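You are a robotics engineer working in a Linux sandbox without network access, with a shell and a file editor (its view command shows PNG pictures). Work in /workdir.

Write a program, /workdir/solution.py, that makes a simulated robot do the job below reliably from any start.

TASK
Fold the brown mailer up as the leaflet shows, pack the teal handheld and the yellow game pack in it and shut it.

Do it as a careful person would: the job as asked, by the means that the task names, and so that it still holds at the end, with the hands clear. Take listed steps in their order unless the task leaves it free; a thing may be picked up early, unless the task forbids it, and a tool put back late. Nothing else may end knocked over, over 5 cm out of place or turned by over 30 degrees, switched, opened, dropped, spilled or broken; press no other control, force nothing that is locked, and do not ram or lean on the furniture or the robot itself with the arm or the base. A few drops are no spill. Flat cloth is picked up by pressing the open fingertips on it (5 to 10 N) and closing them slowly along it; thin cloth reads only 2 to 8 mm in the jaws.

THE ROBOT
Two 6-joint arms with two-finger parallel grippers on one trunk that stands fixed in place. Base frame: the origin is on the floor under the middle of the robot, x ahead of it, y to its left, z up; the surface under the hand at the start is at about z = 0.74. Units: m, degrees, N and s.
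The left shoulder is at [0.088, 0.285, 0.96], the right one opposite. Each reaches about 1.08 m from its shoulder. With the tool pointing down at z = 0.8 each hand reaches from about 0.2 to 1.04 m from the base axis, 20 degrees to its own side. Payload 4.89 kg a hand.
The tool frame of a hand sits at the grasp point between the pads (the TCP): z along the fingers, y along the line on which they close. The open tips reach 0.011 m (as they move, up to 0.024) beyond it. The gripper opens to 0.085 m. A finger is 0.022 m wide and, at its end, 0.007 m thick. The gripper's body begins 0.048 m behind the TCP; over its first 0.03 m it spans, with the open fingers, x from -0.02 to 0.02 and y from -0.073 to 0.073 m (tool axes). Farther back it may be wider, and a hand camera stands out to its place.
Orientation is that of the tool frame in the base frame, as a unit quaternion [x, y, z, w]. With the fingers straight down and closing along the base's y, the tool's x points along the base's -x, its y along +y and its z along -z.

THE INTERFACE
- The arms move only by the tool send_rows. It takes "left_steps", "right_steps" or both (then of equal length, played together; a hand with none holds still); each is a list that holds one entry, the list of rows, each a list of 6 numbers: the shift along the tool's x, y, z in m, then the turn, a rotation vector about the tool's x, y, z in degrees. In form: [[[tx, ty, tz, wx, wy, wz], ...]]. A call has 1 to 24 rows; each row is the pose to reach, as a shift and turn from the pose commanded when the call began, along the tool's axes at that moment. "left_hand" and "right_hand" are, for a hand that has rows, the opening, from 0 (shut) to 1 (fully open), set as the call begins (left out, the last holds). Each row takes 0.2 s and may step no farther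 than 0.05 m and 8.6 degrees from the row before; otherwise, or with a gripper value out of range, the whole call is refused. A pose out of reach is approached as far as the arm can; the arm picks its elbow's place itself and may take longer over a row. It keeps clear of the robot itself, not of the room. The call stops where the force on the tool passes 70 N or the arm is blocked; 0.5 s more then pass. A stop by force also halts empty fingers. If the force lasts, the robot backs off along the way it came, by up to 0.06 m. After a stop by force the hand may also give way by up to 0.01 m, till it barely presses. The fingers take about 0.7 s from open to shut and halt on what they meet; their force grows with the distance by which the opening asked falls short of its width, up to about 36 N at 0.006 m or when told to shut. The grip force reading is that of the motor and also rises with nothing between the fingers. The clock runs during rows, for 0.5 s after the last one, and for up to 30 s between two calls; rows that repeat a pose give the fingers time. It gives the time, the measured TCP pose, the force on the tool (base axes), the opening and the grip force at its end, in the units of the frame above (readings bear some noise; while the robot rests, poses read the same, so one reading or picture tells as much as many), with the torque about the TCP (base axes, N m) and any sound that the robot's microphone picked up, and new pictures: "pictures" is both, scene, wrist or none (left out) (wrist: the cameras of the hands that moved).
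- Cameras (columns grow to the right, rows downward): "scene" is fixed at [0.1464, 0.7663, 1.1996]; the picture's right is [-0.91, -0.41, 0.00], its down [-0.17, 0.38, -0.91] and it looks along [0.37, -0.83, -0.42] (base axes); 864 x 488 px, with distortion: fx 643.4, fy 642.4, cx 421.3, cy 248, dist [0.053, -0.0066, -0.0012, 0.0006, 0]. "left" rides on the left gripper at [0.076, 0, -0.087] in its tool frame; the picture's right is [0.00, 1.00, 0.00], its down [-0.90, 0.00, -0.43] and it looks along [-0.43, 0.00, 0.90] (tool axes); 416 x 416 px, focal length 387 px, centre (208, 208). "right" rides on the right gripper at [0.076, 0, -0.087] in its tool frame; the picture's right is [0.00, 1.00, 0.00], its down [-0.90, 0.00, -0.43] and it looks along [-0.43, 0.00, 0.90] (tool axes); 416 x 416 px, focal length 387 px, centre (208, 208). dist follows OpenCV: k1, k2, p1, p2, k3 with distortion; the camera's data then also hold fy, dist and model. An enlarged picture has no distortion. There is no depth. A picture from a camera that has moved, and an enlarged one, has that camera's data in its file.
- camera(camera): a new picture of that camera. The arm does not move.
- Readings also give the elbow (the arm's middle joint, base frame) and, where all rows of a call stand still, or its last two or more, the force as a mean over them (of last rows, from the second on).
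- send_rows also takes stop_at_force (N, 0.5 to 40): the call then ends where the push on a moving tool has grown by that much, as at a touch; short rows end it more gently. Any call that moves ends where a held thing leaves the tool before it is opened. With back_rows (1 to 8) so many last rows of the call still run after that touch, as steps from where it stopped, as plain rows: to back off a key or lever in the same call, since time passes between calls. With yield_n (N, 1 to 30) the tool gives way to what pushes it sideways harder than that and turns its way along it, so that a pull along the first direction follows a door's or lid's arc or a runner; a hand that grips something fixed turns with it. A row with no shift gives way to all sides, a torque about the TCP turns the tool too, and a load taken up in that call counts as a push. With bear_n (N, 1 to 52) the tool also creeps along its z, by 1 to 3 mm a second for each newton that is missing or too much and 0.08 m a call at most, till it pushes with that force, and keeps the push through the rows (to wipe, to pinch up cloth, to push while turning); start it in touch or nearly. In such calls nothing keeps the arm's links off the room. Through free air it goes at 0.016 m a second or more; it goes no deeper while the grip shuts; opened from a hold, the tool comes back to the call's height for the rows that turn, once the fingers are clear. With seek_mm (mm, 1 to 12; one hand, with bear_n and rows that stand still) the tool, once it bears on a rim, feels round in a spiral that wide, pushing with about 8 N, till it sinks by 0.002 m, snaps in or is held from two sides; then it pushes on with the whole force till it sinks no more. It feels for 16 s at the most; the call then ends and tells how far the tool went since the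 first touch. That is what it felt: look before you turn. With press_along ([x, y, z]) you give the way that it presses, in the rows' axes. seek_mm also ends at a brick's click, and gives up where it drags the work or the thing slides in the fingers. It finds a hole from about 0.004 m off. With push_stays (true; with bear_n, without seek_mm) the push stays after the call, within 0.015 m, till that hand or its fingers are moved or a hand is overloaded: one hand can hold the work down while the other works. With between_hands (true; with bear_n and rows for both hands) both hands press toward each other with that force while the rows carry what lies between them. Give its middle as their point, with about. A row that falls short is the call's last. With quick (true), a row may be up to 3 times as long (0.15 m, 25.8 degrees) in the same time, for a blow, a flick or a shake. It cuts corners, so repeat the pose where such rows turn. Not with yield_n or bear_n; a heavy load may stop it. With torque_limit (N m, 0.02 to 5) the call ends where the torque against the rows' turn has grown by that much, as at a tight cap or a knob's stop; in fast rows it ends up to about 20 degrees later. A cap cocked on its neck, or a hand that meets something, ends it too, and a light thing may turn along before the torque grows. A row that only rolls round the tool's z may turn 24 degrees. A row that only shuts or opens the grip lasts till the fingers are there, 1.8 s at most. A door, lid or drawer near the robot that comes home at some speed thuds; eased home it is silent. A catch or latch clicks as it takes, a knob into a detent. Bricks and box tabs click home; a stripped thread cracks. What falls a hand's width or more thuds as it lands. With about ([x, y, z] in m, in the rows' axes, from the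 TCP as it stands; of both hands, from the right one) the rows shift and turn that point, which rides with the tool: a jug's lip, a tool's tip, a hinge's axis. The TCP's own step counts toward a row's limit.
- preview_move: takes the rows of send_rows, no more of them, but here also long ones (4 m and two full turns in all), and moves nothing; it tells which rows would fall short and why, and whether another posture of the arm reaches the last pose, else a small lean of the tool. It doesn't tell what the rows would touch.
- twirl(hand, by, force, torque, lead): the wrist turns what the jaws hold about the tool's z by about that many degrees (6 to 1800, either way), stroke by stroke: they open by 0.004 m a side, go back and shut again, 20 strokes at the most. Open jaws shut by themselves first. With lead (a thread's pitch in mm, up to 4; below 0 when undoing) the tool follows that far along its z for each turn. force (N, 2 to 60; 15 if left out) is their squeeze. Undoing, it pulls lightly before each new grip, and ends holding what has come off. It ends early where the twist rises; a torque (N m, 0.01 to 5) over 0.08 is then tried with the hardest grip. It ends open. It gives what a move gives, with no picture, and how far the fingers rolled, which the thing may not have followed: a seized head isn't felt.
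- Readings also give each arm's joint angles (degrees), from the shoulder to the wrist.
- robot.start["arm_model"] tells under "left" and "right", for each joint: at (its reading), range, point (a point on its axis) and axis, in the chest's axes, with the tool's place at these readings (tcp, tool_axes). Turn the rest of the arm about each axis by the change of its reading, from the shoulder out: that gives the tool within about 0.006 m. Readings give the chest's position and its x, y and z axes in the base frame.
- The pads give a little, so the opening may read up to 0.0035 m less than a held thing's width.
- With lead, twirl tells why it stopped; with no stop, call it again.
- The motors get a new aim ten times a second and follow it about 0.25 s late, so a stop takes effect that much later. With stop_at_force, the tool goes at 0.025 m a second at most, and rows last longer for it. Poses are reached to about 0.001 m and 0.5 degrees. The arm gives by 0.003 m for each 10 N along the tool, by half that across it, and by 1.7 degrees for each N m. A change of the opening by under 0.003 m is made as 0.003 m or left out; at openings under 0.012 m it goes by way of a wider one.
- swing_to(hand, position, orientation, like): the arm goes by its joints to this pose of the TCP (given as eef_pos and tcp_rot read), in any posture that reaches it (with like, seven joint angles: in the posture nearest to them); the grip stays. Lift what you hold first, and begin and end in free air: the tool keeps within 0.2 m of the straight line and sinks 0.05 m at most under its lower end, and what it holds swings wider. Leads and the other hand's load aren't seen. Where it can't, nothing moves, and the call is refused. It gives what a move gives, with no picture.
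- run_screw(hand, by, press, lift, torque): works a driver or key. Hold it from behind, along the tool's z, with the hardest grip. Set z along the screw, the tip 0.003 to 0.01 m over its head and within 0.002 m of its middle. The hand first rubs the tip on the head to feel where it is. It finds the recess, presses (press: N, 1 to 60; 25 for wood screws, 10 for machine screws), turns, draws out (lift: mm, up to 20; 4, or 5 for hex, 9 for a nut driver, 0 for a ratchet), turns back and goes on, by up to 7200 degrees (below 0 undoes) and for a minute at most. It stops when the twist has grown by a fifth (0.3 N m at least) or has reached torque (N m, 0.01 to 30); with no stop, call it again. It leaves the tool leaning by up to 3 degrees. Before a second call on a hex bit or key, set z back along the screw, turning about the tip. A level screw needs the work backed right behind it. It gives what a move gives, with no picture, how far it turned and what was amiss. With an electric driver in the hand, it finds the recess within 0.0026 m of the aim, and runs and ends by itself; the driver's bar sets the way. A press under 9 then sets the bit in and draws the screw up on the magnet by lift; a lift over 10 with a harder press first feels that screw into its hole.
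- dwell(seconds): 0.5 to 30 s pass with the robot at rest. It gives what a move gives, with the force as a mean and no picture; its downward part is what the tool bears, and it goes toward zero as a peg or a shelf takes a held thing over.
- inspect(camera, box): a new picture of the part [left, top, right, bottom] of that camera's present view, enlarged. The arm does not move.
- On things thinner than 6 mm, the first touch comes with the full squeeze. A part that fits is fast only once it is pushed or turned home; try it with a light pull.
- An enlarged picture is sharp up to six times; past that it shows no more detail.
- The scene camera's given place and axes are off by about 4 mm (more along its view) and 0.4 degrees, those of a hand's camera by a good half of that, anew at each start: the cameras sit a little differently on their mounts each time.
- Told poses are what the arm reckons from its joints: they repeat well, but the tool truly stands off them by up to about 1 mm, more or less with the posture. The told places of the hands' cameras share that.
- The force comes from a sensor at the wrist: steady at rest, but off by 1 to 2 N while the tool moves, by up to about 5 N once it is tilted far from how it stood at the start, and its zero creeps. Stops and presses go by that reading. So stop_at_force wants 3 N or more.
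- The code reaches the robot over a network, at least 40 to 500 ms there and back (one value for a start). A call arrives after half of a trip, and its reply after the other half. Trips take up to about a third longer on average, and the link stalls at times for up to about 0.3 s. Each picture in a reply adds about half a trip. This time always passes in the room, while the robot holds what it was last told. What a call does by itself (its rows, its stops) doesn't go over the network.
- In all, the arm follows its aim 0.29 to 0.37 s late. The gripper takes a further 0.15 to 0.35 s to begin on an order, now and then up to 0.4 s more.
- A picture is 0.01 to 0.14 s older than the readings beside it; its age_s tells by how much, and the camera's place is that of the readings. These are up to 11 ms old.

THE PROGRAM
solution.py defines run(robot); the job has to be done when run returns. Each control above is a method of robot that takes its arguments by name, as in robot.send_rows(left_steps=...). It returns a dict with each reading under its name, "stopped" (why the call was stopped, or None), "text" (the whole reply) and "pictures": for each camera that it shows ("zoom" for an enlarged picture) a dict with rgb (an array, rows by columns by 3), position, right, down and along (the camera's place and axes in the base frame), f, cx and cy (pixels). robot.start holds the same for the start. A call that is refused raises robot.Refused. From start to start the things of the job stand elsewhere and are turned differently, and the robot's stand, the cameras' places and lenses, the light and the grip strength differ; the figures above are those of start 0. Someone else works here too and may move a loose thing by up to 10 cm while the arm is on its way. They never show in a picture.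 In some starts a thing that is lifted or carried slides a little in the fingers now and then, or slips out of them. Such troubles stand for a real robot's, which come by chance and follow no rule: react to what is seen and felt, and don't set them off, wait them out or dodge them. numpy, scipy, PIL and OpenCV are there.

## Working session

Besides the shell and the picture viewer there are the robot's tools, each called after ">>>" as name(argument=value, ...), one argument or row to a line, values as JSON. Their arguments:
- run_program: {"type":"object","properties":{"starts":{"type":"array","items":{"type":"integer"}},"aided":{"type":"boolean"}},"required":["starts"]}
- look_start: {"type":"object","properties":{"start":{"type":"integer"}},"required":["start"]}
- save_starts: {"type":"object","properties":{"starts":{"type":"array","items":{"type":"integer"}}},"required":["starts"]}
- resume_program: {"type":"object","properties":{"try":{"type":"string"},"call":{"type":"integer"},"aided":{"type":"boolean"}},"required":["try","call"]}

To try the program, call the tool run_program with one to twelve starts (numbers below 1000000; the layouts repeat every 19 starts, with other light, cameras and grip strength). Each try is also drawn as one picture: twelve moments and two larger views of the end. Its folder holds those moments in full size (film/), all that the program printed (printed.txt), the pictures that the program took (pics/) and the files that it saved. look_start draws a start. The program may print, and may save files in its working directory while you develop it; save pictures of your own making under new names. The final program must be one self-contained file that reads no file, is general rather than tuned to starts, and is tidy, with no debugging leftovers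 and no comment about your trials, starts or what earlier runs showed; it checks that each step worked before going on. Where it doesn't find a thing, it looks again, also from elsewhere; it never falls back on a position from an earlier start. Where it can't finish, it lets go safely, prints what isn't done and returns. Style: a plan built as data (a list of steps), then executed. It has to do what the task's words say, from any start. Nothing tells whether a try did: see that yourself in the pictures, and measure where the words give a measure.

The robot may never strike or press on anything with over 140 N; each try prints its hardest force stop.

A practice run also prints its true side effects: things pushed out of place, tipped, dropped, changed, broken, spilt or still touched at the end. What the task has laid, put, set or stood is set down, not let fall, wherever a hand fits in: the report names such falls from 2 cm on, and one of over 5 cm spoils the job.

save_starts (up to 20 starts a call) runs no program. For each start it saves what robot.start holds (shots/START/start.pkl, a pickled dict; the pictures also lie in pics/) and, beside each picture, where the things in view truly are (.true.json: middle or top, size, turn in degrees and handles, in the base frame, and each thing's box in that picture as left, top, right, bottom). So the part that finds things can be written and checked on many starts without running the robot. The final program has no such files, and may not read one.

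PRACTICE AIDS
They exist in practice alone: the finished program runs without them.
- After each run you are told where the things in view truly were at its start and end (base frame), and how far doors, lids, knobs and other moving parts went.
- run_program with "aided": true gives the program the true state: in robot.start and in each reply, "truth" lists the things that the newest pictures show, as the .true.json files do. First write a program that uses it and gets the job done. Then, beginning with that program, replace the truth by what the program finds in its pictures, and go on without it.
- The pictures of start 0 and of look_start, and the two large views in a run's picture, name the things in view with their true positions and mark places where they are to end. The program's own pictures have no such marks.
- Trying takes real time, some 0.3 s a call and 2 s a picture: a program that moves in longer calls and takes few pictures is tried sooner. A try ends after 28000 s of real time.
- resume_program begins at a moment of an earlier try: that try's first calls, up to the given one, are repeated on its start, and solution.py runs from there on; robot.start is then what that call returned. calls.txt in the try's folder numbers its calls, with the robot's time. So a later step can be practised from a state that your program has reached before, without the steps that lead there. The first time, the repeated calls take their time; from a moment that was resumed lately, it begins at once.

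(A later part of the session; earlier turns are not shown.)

```bash
cd /workdir && cat src/10_geometry.py src/20_vision.py
```

```text
"""Folds the brown mailer as its leaflet shows, packs the handheld and the game pack in it and shuts it.

Lengths are in mm, angles in degrees and forces in N. The mailer's own frame has its origin on the table under
the middle of the floor panel, u to the right as seen from the front wall, v toward the lid and z up.
A side is -1 for left and +1 for right. One hand holds the mailer down while the other folds it.
"""
from dataclasses import dataclass, field, replace
from functools import partial
from itertools import product
from operator import itemgetter
from typing import Callable, Optional

import cv2
import numpy as np
from scipy.ndimage import map_coordinates
from scipy.spatial.transform import Rotation

LEFT, RIGHT = -1, 1
SIDE_NAME = {LEFT: "left", RIGHT: "right"}
U, V, UP = np.eye(3)
TABLE = 740.0


class Trouble(Exception):
    """Something did not go as it should; the step can be tried again."""


# ---------------------------------------------------------------------------------------------- geometry

def sin(angle):
    return np.sin(np.radians(angle))


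def cos(angle):
    return np.cos(np.radians(angle))


def bearing(x, y):
    return np.degrees(np.arctan2(y, x))


def wrap(angle, period=360):
    return (angle + period / 2) % period - period / 2


def unit(vector):
    return np.asarray(vector, float) / np.linalg.norm(vector)


def turn(axis, angle):
    return cv2.Rodrigues(np.asarray(axis, float) * np.radians(angle))[0]


def axes(z, x):
    """The axes whose z is as given and whose x is as near as can be to the one given."""
    z = unit(z)
    x = unit(x - z * np.dot(x, z))
    return np.column_stack([x, np.cross(z, x), z])


def frame(position, rotation=np.eye(3)):
    result = np.eye(4)
    result[:3, :3], result[:3, 3] = rotation, position
    return result


def on_table(state):
    """The frame of a thing that lies at state's x, y and yaw."""
    return frame((state["x"], state["y"], TABLE + state.get("z", 0)), turn(UP, state["yaw"]))


def shift(state, other):
    return np.hypot(state["x"] - other["x"], state["y"] - other["y"])


def carry(transform, points):
    return np.asarray(points, float) @ transform[:3, :3].T + transform[:3, 3]


def turn_between(start, end):
    return Rotation.from_matrix(start[:3, :3].T @ end[:3, :3]).as_rotvec(degrees=True)


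def distance(start, end):
    """The shift and the turn from one frame to another."""
    return np.linalg.norm(end[:3, 3] - start[:3, 3]), np.linalg.norm(turn_between(start, end))


def blend(start, end, share):
    return frame(start[:3, 3] + (end[:3, 3] - start[:3, 3]) * share,
                 start[:3, :3] @ turn(turn_between(start, end), share))


def rectangle(u0, u1, v0, v1):
    return [(u0, v0), (u1, v0), (u1, v1), (u0, v1)]


def prism(outline, bottom, top):
    return np.array([(u, v, z) for z in (bottom, top) for u, v in outline])


# ---------------------------------------------------------------------------------------------- the things

CARD = 2.7              # thickness of the board; the creases lie in its middle plane
HALF = CARD / 2
WALL_V = 56.4           # creases of the front and back walls
WALL = 59.0             # height of these walls
LID = 109.5
FLAP = 52.6
WING_U = 84.5           # creases of the lid's wings
EAR_U = 92.5            # creases of the ears
SIDE_U = 95.9           # creases of the outer side walls
RIDGE_U = 158.0         # middle of the strip that becomes a side wall's ridge
TAB_U = 218.3           # free edge of an inner side wall
RIDGE_TOP = 61.6
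LID_HINGE = np.array([0, WALL_V, HALF + WALL])


def blank():
    """The mailer's panels as laid flat: name -> (parent, point on the crease, its axis, outline)."""
    lid_v = WALL_V + WALL
    flap_v = lid_v + LID
    flap = [(80.7, flap_v), (80.7, 256.5), (79.1, 264.5), (74.5, 271.3), (67.7, 275.9), (59.7, flap_v + FLAP)]
    ear = [(EAR_U, 59.3), (140.5, 59.3), (144, 63), (144, 97), (119, 111), (EAR_U, 113.5)]
    wing = [(WING_U, 118), (92, 119), (100, 122), (110, 130), (120, 141), (134.3, 163), (134.3, 199.5), (WING_U, 218)]
    inner = [(161.7, -53.6), (TAB_U, -50.6), (TAB_U, 50.6), (161.7, 53.6)]
    panels = {
        "floor": (None, None, None, rectangle(-SIDE_U, SIDE_U, -WALL_V, WALL_V)),
        "front": ("floor", -WALL_V * V, -U, rectangle(-EAR_U, EAR_U, -lid_v, -WALL_V)),
        "back": ("floor", WALL_V * V, U, rectangle(-EAR_U, EAR_U, WALL_V, lid_v)),
        "lid": ("back", lid_v * V, U, rectangle(-WING_U, WING_U, lid_v, flap_v)),
        "flap": ("lid", flap_v * V, U, flap + [(-u, v) for u, v in flap[::-1]]),
    }
    for side, name in SIDE_NAME.items():
        for part, parent, crease, outline in (
                ("front ear", "front", EAR_U, [(u, -v) for u, v in ear]),
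                ("back ear", "back", EAR_U, ear),
                ("wing", "lid", WING_U, wing),
                ("outer", "floor", SIDE_U, rectangle(SIDE_U, 154.8, -58, 58)),
                ("ridge", f"{name} outer", 154.8, rectangle(154.8, 161.7, -53.8, 53.8)),
                ("inner", f"{name} ridge", 161.7, inner)):
            panels[f"{name} {part}"] = (parent, side * crease * U, -side * V, [(side * u, v) for u, v in outline])
    return panels


class Mailer:
    """Its state holds x, y, yaw and the angle of each panel's crease."""
    name, colour = "mailer", "brown"
    panels = blank()
    slabs = {name: prism(panel[3], -HALF, HALF) for name, panel in panels.items()}
    flat = {name: 0.0 for name in panels if name != "floor"}

    def solids(self, state):
        frames = {"floor": on_table(state) @ frame(HALF * UP)}
        for name in self.flat:
            parent, point, axis, _ = self.panels[name]
            fold = turn(axis, state[name])
            frames[name] = frames[parent] @ frame(point - fold @ point, fold)
        return [carry(frames[name], slab) for name, slab in self.slabs.items()]


@dataclass(frozen=True)
class Item:
    """A flat block with rounded corners. Its state holds x, y, z and the yaw of its length."""
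    name: str
    colour: str
    length: float
    width: float
    height: float
    rounding: float

    def solids(self, state):
        half = np.array([self.length, self.width]) / 2 - self.rounding
        outline = [half * np.sign([cos(corner), sin(corner)]) + self.rounding * np.array([cos(angle), sin(angle)])
                   for corner in (45, 135, 225, 315) for angle in (corner - 45, corner, corner + 45)]
        return [carry(on_table(state), prism(outline, 1, self.height - 1))]


MAILER = Mailer()
HANDHELD = Item("handheld", "teal", 120, 52, 18, 8)
GAME_PACK = Item("game pack", "yellow", 52, 42, 17, 2)


# ---------------------------------------------------------------------------------------------- seeing

COLOURS = {"brown": (12, 39.5, 0.17), "yellow": (39.5, 66, 0.42), "teal": (173, 205, 0.40)}  # hues, least saturation


def silhouette(shapes, size, scale=1.0):
    """A mask of the convex hulls of these sets of pixel positions."""
    mask = np.zeros(size, np.uint8)
    for pixels in shapes:
        corners = np.clip(((pixels + 0.5) * scale - 0.5) * 16, -1e5, 1e5).astype(np.int32)
        cv2.fillConvexPoly(mask, cv2.convexHull(corners), 1, shift=4)
    return mask


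def block(size):
    return np.ones((size, size), np.uint8)


class View:
    """One picture with its camera. mount corrects the camera's told place: a shift and a turn in its own axes."""

    def __init__(self, picture, mount, occluders):
        rgb = picture["rgb"]
        self.focal, self.centre = picture["f"], np.array([picture["cx"], picture["cy"]]) - 0.5
        if "dist" in picture:
            lens = np.array([[self.focal, 0, self.centre[0]], [0, self.focal, self.centre[1]], [0, 0, 1]])
            rgb = cv2.undistort(rgb, lens, np.asarray(picture["dist"], float))
        self.told = frame(1000 * np.asarray(picture["position"]),
                          axes(picture["along"], np.asarray(picture["right"], float)))
        self.mount, self.size, self.known = mount, rgb.shape[:2], {}
        self.rgb = (rgb / self.white(rgb) / 255).astype(np.float32)
        near = [part for part in occluders if (carry(np.linalg.inv(self.camera()), part)[:, 2] > 20).all()]
        self.hidden = cv2.dilate(silhouette([self.project(part) for part in near], self.size), block(9))

    @staticmethod
    def white(rgb):
        """The colour cast, from the grey table.

        Under a blue cast the card looks grey too, but the table is always the bluer of the two.
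        """
        pixels = cv2.blur(rgb, (5, 5))[::4, ::4].reshape(-1, 3) + 1.0
        tints = np.log(pixels / pixels[:, 1:2])
        blueness, greenness = tints @ (-1, 0, 1), tints @ (-0.5, 0, -0.5)
        pale = (abs(blueness) < 0.32) & (abs(greenness) < 0.11) & (pixels.max(1) > 80) & (pixels.min(1) < 245)
        if pale.sum() < 100:
            return np.ones(3)
        cast = np.percentile(blueness[pale], 85, method="nearest")
        for _ in range(3):
            grey = pale & (abs(blueness - cast) < 0.1)
            cast = np.percentile(blueness[grey], 50, method="nearest")
        gains = np.exp(np.median(tints[grey], 0))
        return gains / gains.mean()

    def camera(self):
        return self.told @ frame(self.mount[:3], turn(self.mount[3:], 1))

    def project(self, points):
        camera = self.camera()
        local = (points - camera[:3, 3]) @ camera[:3, :3]
        return local[..., :2] / np.maximum(local[..., 2:], 10) * self.focal + self.centre

    def ground(self, pixels, height):
        """Where the rays of these pixels meet the plane at this height over the table."""
        camera = self.camera()
        rays = np.column_stack([(pixels - self.centre) / self.focal, np.ones(len(pixels))]) @ camera[:3, :3].T
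        return camera[:2, 3] + rays[:, :2] * (TABLE + height - camera[2, 3]) / np.minimum(rays[:, 2:], -0.05)

    def open_at(self, pixels):
        """Which of these pixels lie in the picture and are not behind the robot."""
        return map_coordinates(self.hidden, np.moveaxis(pixels, -1, 0)[::-1], order=0, cval=1) == 0

    def area(self, colour):
        """For a colour: its mask, a small map of votes for and against it, and the distance from its edge."""
        if colour not in self.known:
            low, high, least = COLOURS[colour]
            fine = cv2.resize(cv2.GaussianBlur(self.rgb, (0, 0), 0.6), None, fx=2, fy=2, interpolation=cv2.INTER_CUBIC)
            hue, saturation, value = cv2.split(cv2.cvtColor(np.maximum(fine, 0), cv2.COLOR_RGB2HSV))
            mask = ((hue > low) & (hue < high) & (saturation > least) & (value > 0.08)).astype(np.uint8)
            mask = cv2.morphologyEx(cv2.morphologyEx(mask, cv2.MORPH_OPEN, block(3)), cv2.MORPH_CLOSE, block(7))
            if colour != "brown":       # the items bear screens and labels within their colour
                outlines = cv2.findContours(mask, cv2.RETR_EXTERNAL, cv2.CHAIN_APPROX_SIMPLE)[0]
                mask = silhouette([outline[:, 0] for outline in outlines], mask.shape)
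            outside, inside = (cv2.distanceTransform(part, cv2.DIST_L2, 5) for part in (1 - mask, mask))
            edge = np.minimum(outside, 200) - np.minimum(inside, 200) + mask - 0.5
            edge = cv2.resize(edge, self.size[::-1], interpolation=cv2.INTER_AREA) / 2
            votes = np.where(edge < 0, 1.0, -1.0) * (1 - self.hidden)
            if colour == "brown":       # an item may lie in or before the mailer
                votes[self.area("teal")[0] | self.area("yellow")[0]] = 0
            self.known[colour] = edge < 0, cv2.resize(votes, None, fx=0.5, fy=0.5, interpolation=cv2.INTER_AREA), edge
        return self.known[colour]

    def blobs(self, colour):
        """The pixels of each patch of this colour, the largest first."""
        count, labels, stats, _ = cv2.connectedComponentsWithStats(self.area(colour)[0].astype(np.uint8))
        order = sorted(range(1, count), key=lambda label: -stats[label, cv2.CC_STAT_AREA])
        return [np.argwhere(labels == label)[:, ::-1] for label in order[:4] if stats[label, cv2.CC_STAT_AREA] > 40]

    def marks(self, solids):
        """Where thin dark lines lie on the table, apart from these solids: the leaflet's foot, a cloth's folds."""
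        grey = cv2.GaussianBlur(self.rgb.min(2), (0, 0), 0.7)
        known = cv2.dilate(silhouette([self.project(solid) for solid in solids], self.size), block(17)) | self.hidden
        dark = (grey < 0.8 * cv2.morphologyEx(grey, cv2.MORPH_CLOSE, block(7))) & (known == 0)
        _, labels, stats, _ = cv2.connectedComponentsWithStats(dark.astype(np.uint8))
        return self.ground(np.argwhere(dark & (stats[labels, cv2.CC_STAT_AREA] > 15))[:, ::-1], 0)

    def overlap(self, thing, state):
        """Pixels of the thing's colour that it would cover in this state, less those of other colours."""
        votes = self.area(thing.colour)[1]
        return votes[silhouette([self.project(solid) for solid in thing.solids(state)], votes.shape, 0.5) > 0].sum()

    def outline(self, solids):
        """Samples of the visible outline of these solids, each as two corner numbers and a share between them."""
        shapes = [self.project(solid) for solid in solids]
        covered = cv2.morphologyEx(silhouette(shapes, self.size), cv2.MORPH_CLOSE, block(7))
        samples, first = [], 0
        for pixels in shapes:
            hull = cv2.convexHull(pixels.astype(np.float32), returnPoints=False)[:, 0]
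            for a, b in zip(hull, np.roll(hull, -1)):
                along = pixels[b] - pixels[a]
                count = min(int(np.linalg.norm(along) / 4), 120)
                if count:
                    shares = (np.arange(count) + 0.5) / count
                    points = pixels[a] + shares[:, None] * along
                    beside = points + 2.5 * unit((along[1], -along[0]))
                    free = map_coordinates(covered, beside.T[::-1], order=0, cval=1) == 0
                    samples += [(first + a, first + b, share) for share in shares[free & self.open_at(points)]]
            first += len(pixels)
        return np.array(samples).reshape(-1, 3)

    def misfit(self, thing, solids, samples):
        """How many pixels each sample of the outline lies outside the thing's colour."""
        corners, shares = np.vstack(solids)[samples[:, :2].astype(int)], samples[:, 2:]
        pixels = self.project(corners[:, 0] * (1 - shares) + corners[:, 1] * shares)
        return map_coordinates(self.area(thing.colour)[2], pixels.T[::-1], order=1, mode="nearest")

    def agreement(self, thing, state):
        """The share of the thing's outline that the picture bears out."""
        solids = thing.solids(state)
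        misfit = self.misfit(thing, solids, self.outline(solids))
        return np.sum(abs(misfit) < 2) / max(len(misfit), 30)


def climb(view, thing, guess, free):
    """Changes the free entries of a guess in ever smaller steps while it fits better. Gives its score and the state.

    A crease counts as less likely the farther it is from its guess, so one that the outline doesn't show stays put.
    """
    def score(state):
        return view.overlap(thing, state) - sum(abs(state[name] - guess[name]) for name in free if name not in PLACE)

    best, state = score(guess), guess
    for step in (16, 8, 4, 2):
        for _ in range(8):
            before = best
            for name, sign in product(free, (1, -1)):
                trial = {**state, name: state[name] + sign * step * (0.5 if name == "yaw" else 1)}
                best, state = max((best, state), (score(trial), trial), key=itemgetter(0))
            if best == before:
                break
    return best, state


def refine(views, thing, state, free, mounts=()):
    """Fits the free entries of the state, and the given camera mounts, to the outlines in the views."""
    spread = np.array([50 if name in PLACE else 6 for name in free] + [3, 3, 4, 0.3, 0.3, 0.3] * len(mounts))
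    change = np.zeros(len(spread))

    def changed(by):
        for number, mount in enumerate(mounts):
            mount[:] = by[len(free) + 6 * number:][:6]
        return {**state, **{name: state[name] + amount for name, amount in zip(free, by)}}

    def misfits(by):
        solids = thing.solids(changed(by))
        return np.concatenate([view.misfit(thing, solids, part) for view, part in zip(views, samples)])

    for softness in (6, 3, 1.5, 1):
        samples = [view.outline(thing.solids(changed(change))) for view in views]
        for _ in range(3):
            misfit = misfits(change)
            slope = np.column_stack([(misfits(change + nudge) - misfits(change - nudge)) / (2 * nudge.sum())
                                     for nudge in np.diag(np.minimum(spread / 10, 0.3))])
            weighted = slope.T * 0.5 / (1 + (misfit / softness) ** 2) ** 2
            change -= np.linalg.solve(weighted @ slope + np.diag(spread ** -2.0),
                                      weighted @ misfit + change / spread ** 2)
    return changed(change)


PLACE = ["x", "y", "yaw"]


def match(view, thing, guesses, free=()):
    """The best fit that starts from one of these guesses, or None if the picture does not bear it out."""
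    if not guesses:
        return None
    free = PLACE + list(free)
    _, state = max((climb(view, thing, guess, free) for guess in guesses), key=itemgetter(0))
    state = refine([view], thing, state, free)
    return state if view.agreement(thing, state) > 0.55 else None


def search_mailer(view, folds):
    """Looks for the mailer, folded as given, all over the picture."""
    guesses = []
    for pixels, yaw in product(view.blobs("brown")[:2], range(0, 360, 15)):
        state = {**folds, "x": 0, "y": 0, "yaw": yaw}
        middle = np.vstack(MAILER.solids(state)).mean(0)
        state["x"], state["y"] = view.ground(pixels, middle[2] - TABLE).mean(0) - middle[:2]
        guesses.append(state)
    return match(view, MAILER, sorted(guesses, key=partial(view.overlap, MAILER))[-6:])


def patches(view, item, height):
    """The rough places of the patches that have an item's colour and about its size."""
    for pixels in view.blobs(item.colour):
        (x, y), sides, yaw = cv2.minAreaRect(view.ground(pixels, height + item.height / 2).astype(np.float32))
        if np.prod(sides) > 0.4 * item.length * item.width and max(np.sort(sides) - (item.width, item.length)) < 60:
            yield {"x": x, "y": y, "z": height, "yaw": yaw + 90 * (sides[0] < sides[1])}


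def glimpse(view, item, near, height=0.0):
    """Roughly where an item is that should be near some place, and may be tilted or partly hidden."""
    return next((rough for rough in patches(view, item, height) if shift(rough, near) < 170), None)


def search_item(view, item, height=0.0):
    """Looks for an item that lies flat at this height over the table and is wholly in view, all over the picture."""
    for rough in patches(view, item, height):
        state = match(view, item, [{**rough, "yaw": rough["yaw"] + more} for more in (0, 45, 90, 135)])
        if state and view.open_at(view.project(item.solids(state)[0])).all():
            return state
    return None
```

```bash
cd /workdir && cat src/30_hands.py src/40_job.py
```

```text
# ---------------------------------------------------------------------------------------------- the hands

OPEN = 85.0
PAD = 11.0              # half the width of a finger
FINGER = 5.5            # thickness of a fingertip
STIFFNESS = 3.3         # of an arm along its tool, in N per mm
CAMERA = np.array([76.0, 0, -87])   # in the tool's frame
CAMERA_TILT = 25.4


def tip_length(opening):
    """How far the fingertips reach beyond the TCP; they swing on links of 57.5 mm."""
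    return np.sqrt(57.5 ** 2 - (opening / 2 - 5.7) ** 2) - 33.6


def tool(to_u=0, to_v=0, camera=-V):
    """The axes of a hand that points down and leans by these angles toward u and v, its camera on the given side."""
    return axes(-UP - U * np.tan(np.radians(to_u)) - V * np.tan(np.radians(to_v)), camera)


def tip(point, rotation, opening=0.0, toward=None, depth=0.0):
    """The pose that puts the middle between the fingertips on a point.

    With toward, it is the tip of the finger on that side, this deep behind its pad.
    """
    across = 0 if toward is None else np.sign(toward @ rotation[:, 1]) * (opening / 2 + depth)
    return frame(point - rotation @ (0, across, tip_length(opening)), rotation)


def tips(points, rotation, opening=0.0):
    return [tip(point, rotation, opening) for point in points]


def girth(direction, rotation):
    """How far the shut fingertips reach from their middle in this direction."""
    return PAD * abs(direction @ rotation[:, 0]) + FINGER * abs(direction @ rotation[:, 1])


def proper(pose):
    """A mirrored pose made right-handed again; the gripper is its own mirror image."""
    return pose @ np.diag([1, np.sign(np.linalg.det(pose)), 1, 1])


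class Rig:
    """The robot with its two hands and its newest readings."""

    def __init__(self, robot):
        self.robot, self.readings = robot, dict(robot.start)
        self.hands = {side: Hand(self, side) for side in SIDE_NAME}

    def call(self, control, **arguments):
        try:
            reply = getattr(self.robot, control)(**arguments)
        except self.robot.Refused as refusal:
            raise Trouble(f"the robot refused a move: {refusal}") from refusal
        self.readings.update(reply)
        return reply

    def wait(self, seconds):
        self.call("dwell", seconds=seconds)

    def view(self, camera, mount):
        picture = self.call("camera", camera=camera)["pictures"][camera]
        return View(picture, mount, [part for hand in self.hands.values() for part in hand.solids()])


class Hand:
    """One arm. The poses and directions that it is given are in the frame `site`.

    That frame may be a mirror image, so that a move written for the right side serves the left side too.
    """

    def __init__(self, rig, side):
        self.rig, self.side, self.name = rig, side, SIDE_NAME[side]
        self.site, self.aim, self.mount = np.eye(4), self.measured(), np.zeros(6)
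        self.loaded, self.clicks = False, 0

    def reading(self, what):
        return np.asarray(self.rig.readings[f"{self.name}_{what}"], float)

    def measured(self):
        return frame(1000 * self.reading("eef_pos"), Rotation.from_quat(self.reading("tcp_rot")).as_matrix())

    def in_base(self, pose):
        return proper(self.site @ pose)

    def pose(self):
        """The pose last asked for."""
        return proper(np.linalg.inv(self.site) @ self.aim)

    def fingertips(self):
        return carry(np.linalg.inv(self.site) @ self.measured(), (0, 0, tip_length(self.gap())))

    def gap(self):
        return 1000 * self.reading("finger_gap")

    def support(self):
        """The upward force on the tool."""
        return self.reading("ft_force")[2]

    def solids(self):
        """Convex parts that cover the gripper, its camera and the wrist."""
        half = self.gap() / 2
        parts = [prism([(48 * cos(angle), 48 * sin(angle)) for angle in range(0, 360, 45)], -300, -60),
                 prism(rectangle(-60, 100, -22, 22), -125, -66)]
        for side in SIDE_NAME:
            end = prism(rectangle(-PAD, PAD, side * half, side * (half + 9)), -10, tip_length(self.gap()))
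            parts.append(np.vstack([end, prism(rectangle(-20, 20, side * 8, side * 73), -75, -55)]))
        return [carry(self.measured(), part) for part in parts]

    def view(self):
        return self.rig.view(self.name, self.mount)

    def move(self, *poses, opening=None, stride=40, rest=0, **options):
        """Goes through these poses and stays for some rows. True if it ended at a touch that was asked for."""
        rows, last = [], self.aim
        for pose in [self.in_base(pose) for pose in poses] or [self.aim]:
            shift, angle = distance(last, pose)
            count = max(1, int(np.ceil(max(shift / stride, angle / 7.4))))
            rows += [blend(last, pose, (number + 1) / count) for number in range(count)]
            last = pose
        rows += [last] * rest
        if opening is not None:
            options[f"{self.name}_hand"] = float(np.clip(opening / OPEN, 0, 1))
        for _ in range(len(rows) + 5):
            stopped = self.play(rows[:24], options)
            if not stopped:
                rows = rows[24:]
                if not rows:
                    return False
            elif "left the tool" in stopped and not self.loaded:    # only card that the fingers brushed
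                rows = rows[np.argmin([sum(distance(self.aim, row)) for row in rows[:24]]):]
            elif "stop_at_force" in options and "left the tool" not in stopped:
                return True
            else:
                break
        raise Trouble(stopped)

    def steps(self, rows):
        """These poses in the base frame, as the argument that the robot takes."""
        steps = [[*carry(np.linalg.inv(self.aim), row[:3, 3]) / 1000, *turn_between(self.aim, row)] for row in rows]
        return {f"{self.name}_steps": [np.array(steps).tolist()]}

    def reaches(self, *poses):
        reply = self.rig.call("preview_move", **self.steps([self.in_base(pose) for pose in poses]))
        return "would fall short" not in reply["text"]

    def play(self, rows, options):
        """Sends one call's rows and tells why they were stopped, if they were."""
        reply = self.rig.call("send_rows", **self.steps(rows), **options)
        self.clicks += sum(line.count("click") for line in reply["text"].split("\n") if line.startswith("heard"))
        short = f"{self.name} hand out of reach" in reply["text"]
        self.aim = self.measured() if reply["stopped"] or short else rows[-1]
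        if short and not reply["stopped"] and max(distance(self.aim, rows[-1])) > 10:
            raise Trouble(f"the {self.name} hand can't reach so far")
        return reply["stopped"]

    def travel(self, *poses, opening=None):
        """Goes through free air, rolling the way round that the wrist allows, and comes to rest."""
        def roll(pose):
            return wrap(self.side * bearing(-pose[0, 0], -pose[1, 0]) - 20)

        if abs(roll(self.in_base(poses[0])) - roll(self.aim)) > 180:
            poses = (blend(self.pose(), poses[0], 0.5) @ frame(0, turn(UP, 180)), *poses)
        self.move(*poses, opening=opening, rest=1)
        self.aim = self.measured()

    def rise(self, height, **options):
        self.move(frame(height * UP) @ self.pose(), **options)

    def retreat(self, pose, **options):
        """Goes to this pose or, if the arm can't get there, straight up."""
        self.move(pose if self.reaches(pose) else frame(120 * UP) @ self.pose(), **options)

    def bear(self, force, way=-UP, rest=5, **options):
        """Creeps this way until it pushes with this force."""
        along = self.aim[:3, :3].T @ self.site[:3, :3] @ way
        self.move(rest=rest, bear_n=force, press_along=along.tolist(), **options)


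# ---------------------------------------------------------------------------------------------- keeping track

# Places of a hand's camera: ahead of, beside and over what it looks at, then the hand's roll and the camera's tilt.
OVERVIEWS = [(-20, 160, 470, 0, 14), (60, 230, 400, 100, 32), (-170, 190, 370, 48, 40)]
MAILER_VIEWS = [(-170, 190, 370, 48, 41), (-40, 250, 380, 85, 38), (-120, 150, 470, 30, 26)]
INTO_MAILER = [(-30, 110, 360, 70, 20), (-25, 20, 370, 45, 8), (-80, -10, 390, 10, 14)]
AROUND = 200.0          # a hand passes the standing lid this far to the side
ITEMS = (HANDHELD, GAME_PACK)


class Job:
    """Where the things are, as last seen, and which hand holds the mailer how."""

    def __init__(self, robot):
        self.rig = Rig(robot)
        self.hands = self.rig.hands
        self.mailer = {**MAILER.flat, "x": 420, "y": 0, "yaw": -90}     # where to look first: before the robot
        self.items, self.obstacles = {}, np.zeros((0, 2))
        self.held, self.last_view = None, None
        self.table = None       # the least x and the greatest y at which the table is known to bear something
        self.place = None       # where the mailer is to be folded

    def other(self, hand):
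        return self.hands[-hand.side]

    def attend(self, hand):
        """Gives a hand the mailer's frame, mirrored if need be so that u points to the hand's own side."""
        hand.site = on_table(self.mailer) @ np.diag([-hand.side * np.sign(sin(self.mailer["yaw"]) or 1), 1, 1, 1])

    def stand(self, hand, station, thing=None):
        """Brings a hand's camera to a place from which it sees a thing, the wrist staying clear of the shelf."""
        self.attend(hand)
        u, v, z = hand.fingertips()
        if u < AROUND - 10 and v > WALL_V and z < 200:
            hand.retreat(frame((AROUND - u) * U) @ hand.pose())
        ahead, beside, over, roll, tilt = station
        thing = thing or self.mailer
        rotation = turn(UP, hand.side * roll) @ tool(CAMERA_TILT - tilt, 0, -U)
        eye = (np.clip(thing["x"] + ahead, 200, 540 - max(over - 400, 0)),
               np.clip(thing["y"] - hand.side * beside, -330, 330), TABLE + over)
        hand.site = np.eye(4)
        goal = frame(eye - rotation @ CAMERA, rotation)
        if max(distance(hand.aim, goal)) > 12:
            hand.travel(goal, opening=OPEN)
        self.attend(hand)

    def loose_creases(self):
        """The creases that may change whenever the mailer is handled; a locked side wall holds the back wall."""
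        return ["lid", "flap"] + ([] if any(hand.clicks for hand in self.hands.values()) else ["back"])

    def look(self, hand, outcomes=({},), doubted=()):
        """Finds the mailer anew and tells how far it has moved.

        Its creases have come to the angles of one of the outcomes; the doubted ones are measured.
        """
        guesses = [{**self.mailer, **outcome} for outcome in outcomes]
        free = list(dict.fromkeys([*self.loose_creases(), *doubted]))
        for station in MAILER_VIEWS:
            self.stand(hand, station)
            view = hand.view()
            seen = match(view, MAILER, guesses, free)
            agreement = view.agreement(MAILER, seen) if seen else 0
            elsewhere = agreement < 0.8 and search_mailer(view, guesses[0])
            if elsewhere and view.agreement(MAILER, elsewhere) > agreement + 0.12:
                seen = elsewhere
            if seen:
                moved = shift(seen, self.mailer) + 2 * abs(wrap(seen["yaw"] - self.mailer["yaw"]))
                self.mailer, self.last_view = seen, view
                self.attend(hand)
                return moved
        raise Trouble("the mailer can't be made out")

    def note_items(self, views):
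        """Takes each item's place from the nearest of the views that shows it."""
        for item in ITEMS:
            sightings = [(np.linalg.norm(view.camera()[:3, 3] - on_table(state)[:3, 3]), state)
                         for view in views for state in [search_item(view, item)] if state]
            if sightings:
                self.items[item] = min(sightings, key=lambda sighting: sighting[0])[1]

    def free_hands(self):
        return [hand for hand in self.hands.values() if not (self.held and self.held[0] is hand)]

    def scan(self, item):
        """Looks all over the table for an item."""
        rough = None
        for ahead, station, hand in product((0, 150), OVERVIEWS, self.free_hands()):
            self.stand(hand, station, {**self.mailer, "x": self.mailer["x"] + ahead})
            view = hand.view()
            self.stand(hand, MAILER_VIEWS[0])
            seen, rough = search_item(view, item), rough or glimpse(view, item, self.mailer)
            if seen:
                break
        if not (seen or rough):
            raise Trouble(f"the {item.name} is nowhere to be seen")
        self.items[item] = seen or rough

    def footprint(self, item):
        """The corners of an item in the mailer's frame, as last seen."""
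        return carry(np.linalg.inv(on_table(self.mailer)), item.solids(self.items[item])[0])[:, :2]

    def lies_inside(self, item):
        return (abs(self.footprint(item).mean(0)) < (EAR_U, WALL_V)).all()

    def lies_clear(self, item):
        """Whether an item leaves room for the wings and the flap to slide in along the walls."""
        u, v = self.footprint(item).T
        return abs(u).max() < 78 and -49 < v.min() and v.max() < 62

    def look_inside(self, hand, item):
        """Looks for an item on the mailer's floor or on the handheld, from several places in case of glare."""
        heights = [CARD] + [CARD + HANDHELD.height] * (item is not HANDHELD)
        flat = rough = None
        for station in INTO_MAILER:
            self.stand(hand, station)
            view = hand.view()
            sightings = [state for height in heights for state in [search_item(view, item, height)] if state]
            flat = max(sightings, key=partial(view.agreement, item), default=flat)
            rough = glimpse(view, item, self.mailer, CARD) or rough
            if flat or rough:
                self.items[item] = flat or rough
            if flat and self.lies_clear(item):
                break
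        return item in self.items and self.lies_inside(item)

    def place_of(self, item):
        """Where an item lies; one that has been lost from sight is looked for."""
        if item not in self.items:
            hand = self.free_hands()[0]
            self.look_inside(hand, item)
            self.stand(hand, MAILER_VIEWS[0])
        if item not in self.items:
            self.scan(item)
        return self.items[item]


def survey(job, _):
    """Finds the blank, the items and what else stands about, and corrects the hand cameras' places by the blank."""
    job.mailer = search_mailer(job.rig.view("scene", np.zeros(6)), MAILER.flat) or job.mailer
    views = []
    for hand in job.hands.values():
        hand.mount[:] = 0
        for station in OVERVIEWS:
            job.stand(hand, station)
            views.append(hand.view())
    seen = match(views[-1], MAILER, [job.mailer]) or search_mailer(views[-1], MAILER.flat)
    if not seen:
        raise Trouble("the blank can't be made out")
    job.mailer = refine(views, MAILER, seen, PLACE, [hand.mount for hand in job.hands.values()])
    if min(view.agreement(MAILER, job.mailer) for view in views) < 0.6:
        raise Trouble("the pictures disagree on where the blank lies")
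    job.note_items(views)
    for item in ITEMS:
        if item not in job.items:
            job.scan(item)
    solids = MAILER.solids(job.mailer) + [item.solids(state)[0] for item, state in job.items.items()]
    marks = np.vstack([view.marks(solids) for view in views])
    marks = marks[(marks[:, 0] > job.mailer["x"] - WALL_V) & (abs(marks - (500, 0)).max(1) < 450)]
    job.obstacles = np.unique(np.round(marks / 8), axis=0) * 8
    job.table = np.vstack(solids)[:, 0].min(), np.vstack(solids)[:, 1].max()


# ---------------------------------------------------------------------------------------------- making room

# Strips of table about the mailer, each as its half width and its two ends along v.
TRAY = [(96, -58, 58)]
FOOTPRINT = [(221, -58, 58), (144, -115, 115)]
ROOM_FOR_LID = [(135, 115, 262), (30, 262, 300)]
ROOM_FOR_FINGERS = [(250, -20, 20), (221, -58, 58), (170, -145, 125), (125, 0, 210)]
ROOM_BEHIND = [(180, 0, 228)]


def clearance(state, points, strips):
    """How far the nearest of these points lies from the strips about a mailer in this state."""
    u, v = ((points - (state["x"], state["y"])) @ turn(UP, state["yaw"])[:2, :2]).T
    return min(np.max([abs(u) - half, near - v, v - far], 0).min(initial=1000) for half, near, far in strips)


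def rim(item, state):
    """Points all round an item."""
    corners = item.solids(state)[0][:12, :2]
    return np.vstack([corners + share * (np.roll(corners, 1, 0) - corners) for share in (0, 0.33, 0.67)])


def haul_path(start, goal, count):
    twist = wrap(goal["yaw"] - start["yaw"])
    return [{**start, "x": start["x"] + (goal["x"] - start["x"]) * share, "yaw": start["yaw"] + twist * share,
             "y": start["y"] + (goal["y"] - start["y"]) * share} for share in np.linspace(0, 1, count)]


def room(job, place, points):
    """How far these points are from being in the way, if the mailer is hauled to this place and folded there."""
    gaps = [clearance(state, points, FOOTPRINT) for state in haul_path(job.mailer, place, 9)]
    if job.mailer["back"] < 25:
        gaps.append(clearance(job.mailer, points, ROOM_FOR_LID))
    return min(clearance(place, points, ROOM_FOR_FINGERS), *gaps)


def in_the_way(job, place):
    return [item for item, state in job.items.items() if room(job, place, rim(item, state)) < 6]


def choose_place(job):
    """Where to fold: square before the robot, within easy reach, on the table and with room for the hands."""
    def cost(place):
        x, y = place["x"], place["y"]
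        gap = clearance(place, job.obstacles, ROOM_FOR_FINGERS + ROOM_BEHIND)
        off_table = max(job.table[0] + WALL_V + WALL - x, 0)
        awkward = (max(400 - x, x - 470, 0) + 3 * max(375 - x, 0)
                   + max(abs(y) - 30, 0) * np.interp(x, (390, 440), (2, 0.5)))
        return (10 * max(12 - gap, 0) + 5 * off_table + awkward + shift(place, job.mailer) / 10
                + 40 * len(in_the_way(job, place)))

    return min(({"x": x, "y": y, "yaw": -90} for x, y in product(range(350, 510, 10), range(-100, 101, 10))), key=cost)


def choose_spot(job, item):
    """The nearest place on the table at which an item is out of the way and the fingers fit round it."""
    start = job.items[item]
    others = np.vstack([job.obstacles] + [rim(other, state) for other, state in job.items.items() if other is not item])

    def cost(spot):
        edge = rim(item, spot)
        nearest = np.linalg.norm(edge[::3, None] - others, axis=2).min(initial=1000)
        off_table = max(job.table[0] - edge[:, 0].min(), edge[:, 1].max() - job.table[1], 0)
        return 10 * (max(25 - room(job, job.place, edge), 0) + max(35 - nearest, 0) + off_table) + shift(spot, start)

    return min(({**start, "x": x, "y": y} for x, y in product(range(360, 700, 15), range(-390, 391, 15))), key=cost)
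```

```bash
cd /workdir && cat src/50_folding.py
```

```text
# ---------------------------------------------------------------------------------------------- holding

@dataclass(frozen=True)
class Hold:
    """A way to hold the mailer down, with the fingertips on a point. Given an opening, they clamp a wall."""
    point: tuple
    lean: tuple
    camera: tuple = (0, -1, 0)
    force: float = 40
    way: tuple = (0, 0, -1)
    opening: float = 0

    def poses(self):
        """Well above the mailer, on the line of approach, and about to touch."""
        near = tip(self.point, tool(*self.lean, self.camera))
        hover = near @ frame(-62 * UP)
        return frame((25, 5, 80)) @ hover, hover, near


def take_hold(job, holder, hold):
    """Puts one hand on the mailer while the other watches, and ends with a look at where it now lies."""
    watcher = job.other(holder)
    if job.held == (holder, hold):
        return
    release(job, stay=job.held is not None and job.held[0] is holder)
    above, hover, near = hold.poses()
    job.stand(watcher, MAILER_VIEWS[0])
    for _ in range(4):
        job.attend(holder)
        holder.travel(above, opening=hold.opening)
        if job.look(watcher) < 15:
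            break
    job.attend(holder)
    free = holder.support()
    holder.move(hover, near, stride=25, rest=1)
    if holder.support() - free > 15:
        raise Trouble("the holding hand met something on its way down")
    if hold.opening:
        holder.move(opening=0, rest=3)
    holder.bear(hold.force, hold.way, push_stays=True)
    if holder.support() - free < hold.force / 2 or np.linalg.norm(holder.fingertips() - hold.point) > 14:
        raise Trouble("the holding hand did not come to bear on the mailer")
    job.held = holder, hold
    if job.look(watcher) > 10:
        raise Trouble("the mailer moved as the holding hand came down")


def release(job, stay=False):
    """Takes the holding hand off the mailer and, unless it is to stay, out of the way."""
    if job.held:
        (holder, hold), job.held = job.held, None
        above, hover, _ = hold.poses()
        holder.rise(12, opening=hold.opening, rest=2 if hold.opening else 0)
        holder.move(hover, above)
        if not stay:
            job.stand(holder, MAILER_VIEWS[0])


# ---------------------------------------------------------------------------------------------- folding

class Crease:
    """A crease through a point. Its panel points out while it lies flat, and up when it is folded by 90 degrees."""

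    def __init__(self, point, out, up=UP):
        self.point, self.out, self.up = np.asarray(point, float), out, up

    def along(self, angle):
        return self.out * cos(angle) + self.up * sin(angle)

    def at(self, angle, radius):
        return self.point + radius * self.along(angle)

    def push(self, angle, radius, rotation):
        """The pose in which the shut fingertips touch the panel from behind, at this angle."""
        behind = self.along(angle - 90)
        return tip(self.at(angle, radius) + behind * (HALF + girth(behind, rotation)), rotation)


def lift_edge(hand, crease, length, bite, top, rotations):
    """Lifts a flat panel by its edge: a finger beside it on the table bites in and rises along the edge's arc.

    The hand takes the first of the rotations in which it can get there.
    """
    def at(out, height):
        return tip(crease.point + crease.out * (out + girth(crease.out, rotation))
                   + UP * (height + girth(UP, rotation)), rotation)

    for rotation in rotations:
        if len(rotations) == 1 or hand.reaches(at(length + 6, 90), at(length + 16, -8)):
            break
    hand.travel(at(length + 6, 90), opening=0)
    free = hand.support()
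    hand.move(at(length + 5, 10), stride=20, rest=1)
    if hand.support() - free > 8:
        raise Trouble("something lies where the finger has to go")
    hand.move(at(length + 4, 4), stride=3)
    hand.move(at(length + 4, -2), stride=0.7, rest=2)
    table = min((hand.support() - free) / STIFFNESS - 2, 1.5)
    # A fingertip chatters if it slides under pressure, and rides up onto the card if it is too high.
    for depth in (-0.5, 0.7, 1.8):
        hand.move(at(length + 4, table + 1), at(length + 4, table - depth), stride=0.9)
        hand.move(at(length - 1.5, table - depth), stride=1.5, rest=1)
        if hand.support() - free < STIFFNESS * (0.8 + max(depth, 0)):
            break
    low = table - 6 / STIFFNESS
    hand.move(at(length - 1.5, low), stride=0.7, rest=1)
    hand.move(*[at(out, low) for out in np.linspace(length - 1.5, length - bite, 5)[1:]],
              *[at(length * cos(angle) - bite * (1 - angle / 95), length * sin(angle) + 0.5 + low)
                for angle in (1.5, 3, 6, 10, *range(15, top + 1, 5))], rest=6)
    hand.move(at(length + 5, length * sin(top) + 5), at(length, 130))


def lift_lid(job, hand):
    lift_edge(hand, Crease((0, WALL_V + WALL, 0), V), LID + FLAP, 5, 40,
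              [tool(lean, 0, -U) for lean in (0, 15, -15, 30, -30)])


def raise_back(job, hand):
    """A finger slides under the lifted flap and swings lid and back wall up together."""
    rotation, crease = tool(45, 0, -U), Crease((73, WALL_V, -20), V)
    hand.travel(tip((120, 245, 100), rotation), opening=0)
    hand.move(tip((105, 245, 12), rotation))
    hand.move(tip((73, 245, 11), rotation), stride=10)
    hand.move(*tips([crease.at(angle, 190) for angle in range(12, 91, 6)], rotation))
    job.rig.wait(3)
    hand.move(*tips([crease.at(angle, 190) for angle in range(80, 49, -10)], rotation),
              tip((105, 190, 122), tool(35, 0, -U)), tip((150, 190, 135), tool(15, 0, -U)),
              tip((AROUND, 150, 170), tool(camera=-U)))


def haul(job, hand):
    """Pinches the flap, bends the back wall further up by it and carries the mailer to where it is to be folded."""
    back, lid, flap = np.cumsum([job.mailer[name] for name in ("back", "lid", "flap")])
    crease, goal = Crease((0, WALL_V, HALF), V), job.place
    edge = crease.at(back, WALL) + LID * crease.along(lid) + FLAP * crease.along(flap)
    upright, slanted = (tool(0, lean, U * hand.side * np.sign(np.linalg.det(hand.site))) for lean in (0, 24))
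    hand.travel(*tips([edge + (170, -3, 0), edge + (0, -3, 0)], upright), opening=OPEN)
    hand.move(*tips([edge + (0, -3, -37), crease.at(63, 172.5)], upright), stride=20)
    hand.move(opening=0, rest=4)
    if not 0.5 < hand.gap() < 12:
        raise Trouble("the fingers missed the flap")
    hand.move(*tips([crease.at(angle, min(166 + angle / 10, 174.5)) for angle in range(65, 101, 5)], upright))
    job.rig.wait(3)
    # Held at the flap's own slant, the mailer hangs level; otherwise its front edge digs into the table.
    hand.move(*tips([crease.at(angle, 172.5) for angle in range(95, 69, -5)], upright),
              tip(crease.at(58, 171.5), slanted))
    release(job)
    hand.rise(15)
    hand.site, grip = np.eye(4), np.linalg.inv(on_table(job.mailer)) @ hand.aim
    count = 2 + int(max(shift(goal, job.mailer) / 12, abs(wrap(goal["yaw"] - job.mailer["yaw"])) / 4))
    hand.move(*[on_table(state) @ grip for state in haul_path(job.mailer, goal, count)])
    hand.rise(-15, stride=6)
    job.mailer.update({name: goal[name] for name in PLACE})
    job.attend(hand)
    hand.move(opening=70, rest=3)
    upright = tool(camera=hand.pose()[:3, 0])
    hand.move(*tips([crease.at(63, 185), crease.at(68, 225), crease.at(68, 225) + 150 * U], upright))
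    if job.look(hand) > 40:
        raise Trouble("the mailer has not come along")
    job.place = job.mailer


def lift_front(job, hand):
    lift_edge(hand, Crease((22, -WALL_V, 0), -V), WALL, 8, 50, [tool()])


def fold_back(job, hand):
    """Pushes the back wall far past upright, so that it springs back to stand."""
    rotation, crease = tool(15, 36, U), Crease((0, WALL_V, HALF), V)
    hand.travel(tip((230, 60, 150), tool(camera=U)), tip((200, 165, 70), rotation), opening=0)
    hand.move(*tips([(150, 180, 48), (0, 175, 40), (0, 115, 44)], rotation), stride=30)
    hand.move(*[crease.push(angle, 46, rotation) for angle in range(68, 167, 7)])
    job.rig.wait(6)
    hand.move(*[crease.push(angle, 46, rotation) for angle in range(145, 60, -15)],
              *tips([(0, 150, 45), (200, 160, 60)], rotation), tip((230, 60, 150), tool(camera=U)))


def fold_front(job, hand):
    """Likewise the front wall. The hand starts steep, to keep its camera above the robot's stand."""
    crease = Crease((22, -WALL_V, HALF), -V)

    def push(angle):
        return crease.push(angle, 46, tool(20, np.interp(angle, (40, 95), (-14, -25))))

    steep = tool(20, -14)
    hand.travel(tip((22, -138, 80), steep), opening=0)
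    hand.move(*tips([(22, -135, 8), (22, -105, 9), (22, -93, 16)], steep), *map(push, range(63, 155, 7)))
    job.rig.wait(6)
    hand.move(*map(push, range(130, 60, -15)), tip((22, -110, 80), steep), tip((120, -90, 160), tool()))


def fold_ear(job, hand, end):
    """Swings in the ear of the back wall (end 1) or of the front wall (end -1)."""
    rotation, beside = (tool(45, -14), (190, 105, 45)) if end > 0 else (tool(40, 20), (150, -100, 70))
    crease = Crease((EAR_U, end * 57.5, 22), U, -end * V)
    hand.travel(tip((190, end * 40, 110), rotation), opening=0)
    hand.move(*tips([beside, (128, end * 103, 24)], rotation),
              *[crease.push(angle, 34, rotation) for angle in range(-24, 157, 12)])
    job.rig.wait(4)
    hand.move(*[crease.push(angle, 34, rotation) for angle in range(144, 70, -18)],
              *tips([(143, end * 30, 60), (155, end * 32, 115)], rotation))


def press_ears(job, hand):
    """Folding the ears tips their walls outward, which lifts them into the side wall's way. This sets them upright."""
    hand.travel(tip((EAR_U, 13, 100), tool()), opening=0)
    hand.move(tip((EAR_U, 13, 62), tool()))
    hand.move(*tips([(EAR_U, 13, 55), (EAR_U, 7, 49), (EAR_U, 0, 43.5)], tool()), stride=4, rest=3)
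    hand.rise(70)


def lift_side(job, hand):
    lift_edge(hand, Crease((RIDGE_U, 0, 0), U), TAB_U - RIDGE_U, 6, 60, [tool()])


def roll_side(job, hand):
    """Raises a side wall, rolls its inner wall over the ears between the jaws and presses its tabs home."""
    crease, face = Crease((SIDE_U, 0, 0), U), SIDE_U + HALF

    def astride(v, z, lean, opening):
        return tip((face - opening / 2, v, z), tool(0, lean))

    hand.travel(tip((238, 0, 90), tool(35)), opening=0)
    hand.move(*tips([(238, 0, 40), (223.5, 0, 6), (205.5, 0, 6)], tool(35)))
    hand.move(*tips([crease.at(angle, np.interp(angle, (5, 40), (108, 96))) for angle in range(8, 49, 5)], tool(35)))
    # The upper finger bends the inner wall over, till the lower one has the outer wall upright.
    hand.move(*[tip(crease.at(angle, radius), tool(lean), 50, toward=-U, depth=FINGER) for angle, radius, lean in
                ((50, 98, 38), (56, 94, 42), (64, 88, 45), (72, 84, 45), (80, 80, 45), (88, 77, 45), (95, 76, 45))],
              opening=50)
    for z, lean, opening in ((33, 45, 50), (32, 37, 43), (30, 29, 36), (26, 21, 30), (21, 13, 25), (18, 5, 20)):
        hand.move(tip((face, 0, z), tool(lean), opening, toward=U), opening=opening, stride=5)
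        if hand.gap() > opening + 12:
            raise Trouble("the inner wall is caught on an ear")
    hand.move(astride(5, 22, -10, 20), astride(30, 28, -46, 20), stride=10)     # now the palm lies over the ridge
    hand.move(astride(30, 17, -46, 10), opening=0, stride=3, rest=3)
    for opening in (0, 12.5) * 3:
        hand.bear(52, rest=12, opening=opening)
        if opening and hand.clicks >= 2:
            break
    hand.rise(25)
    hand.rise(70, opening=30)
    if hand.clicks < 2:
        raise Trouble("the tabs have not clicked home")


def lid_angle(job):
    """The lid's angle from upright; it is shut at 90."""
    return job.mailer["lid"] + job.mailer["back"] - 90


def fold_wing(job, hand):
    lid = Crease(LID_HINGE, UP, -V)
    crease = Crease(lid.at(lid_angle(job), 36) + WING_U * U, U, lid.along(lid_angle(job) + 90))

    def push(angle):
        return crease.push(angle, 33, tool(45, np.interp(angle, (0, 150), (8, -10))))

    hand.travel(tip((200, 40, 130), push(0)[:3, :3]), opening=0)
    hand.move(frame((70, 32, 15)) @ push(0), frame((0, 28, 0)) @ push(0))
    hand.move(*map(push, [*np.linspace(0, 90, 9), *np.linspace(100, 172, 8)]))
    job.rig.wait(4)
    hand.move(*map(push, np.linspace(157, 75, 6)), tip((170, 20, 130), push(90)[:3, :3]))


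def fold_flap(job, hand):
    """Pinches the flap and bends it forward while the lid gives way backward."""
    lid, start = Crease(LID_HINGE + 30 * U, UP, -V), lid_angle(job)

    def grip(lid_at, flap_at, aside=0, beyond=17):
        along = lid.along(flap_at)
        return tip(lid.at(lid_at, LID) + beyond * along + aside * U, axes(-along - 0.3 * U, U))

    hand.travel(tip((200, 30, 190), tool(camera=U)), grip(start, 0, 150), opening=70)
    hand.move(grip(start, 0))
    hand.move(opening=0, rest=4)
    if not 0.5 < hand.gap() < 12:
        raise Trouble("the fingers missed the flap")
    hand.move(*[grip(*angles) for angles in np.linspace((start, 0), (-60, 58), 9)[1:]])
    job.rig.wait(4)
    hand.move(*[grip(*angles) for angles in np.linspace((-60, 58), (-34, 34), 5)[1:]])
    hand.move(opening=40, rest=3)
    hand.move(grip(-34, 34, 20, 80), grip(-34, 34, 120, 80))


def shut_lid(job, hand):
    """Swings the lid forward with one finger while the other curls the flap in behind the front wall."""
    lid = Crease(LID_HINGE + 10 * U, UP, -V)

    def outside(angle, radius):
        return lid.at(angle, radius) + HALF * lid.along(angle - 90)

    def rear_finger(point, lean, opening):
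        return tip(point, tool(0, -lean, U), opening, toward=V)

    def behind(angle):
        short = np.interp(angle, (-30, 0), (15, 36))
        return rear_finger(outside(angle, LID - short) + lid.along(-105) * max(0, -short * sin(15 + angle)), -15, OPEN)

    def curl(angle, flap, short, along_flap):
        """The pose and opening with one fingertip on the lid and one on the flap."""
        rear = outside(angle, LID - short)
        front = lid.at(angle, LID) + along_flap * lid.along(angle + flap) + HALF * lid.along(angle + flap - 90)
        span = rear - front
        return rear_finger(rear, bearing(span[1], span[2]), np.linalg.norm(span)), np.linalg.norm(span)

    start = min(lid_angle(job), 45)
    ready = frame(18 * lid.along(-105)) @ behind(start)
    above = ready @ frame(-75 * UP)
    hand.travel(frame(130 * U) @ above, above, opening=OPEN)
    hand.move(ready)
    hand.move(*map(behind, np.linspace(start, 47, 13)), stride=20)
    for stage in ((47, 60, 36, 47), (48, 65, 36, 44), (49, 72, 36, 42), (50, 82, 35, 41),
                  (51, 92, 35, 40), (52, 102, 34, 39), (53, 111, 33, 38), (54, 119, 32, 38)):
        pose, opening = curl(*stage)
        hand.move(pose, opening=opening)
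    hand.move(curl(61, 119, 32, 38)[0], curl(67, 114, 32, 36)[0], stride=4)
    hand.move(*[rear_finger(outside(angle, 78), lean, opening) for angle, lean in
                ((68, 26), (69, 20), (70.5, 14), (72, 8), (73.5, 2), (75, -4))], stride=6)
    release(job)
    hand.move(*[rear_finger(outside(angle, 78), -7, opening) for angle in (80, 85, 89, 92.5)], stride=5)
    job.rig.wait(4)
    hand.rise(60, stride=10)
```

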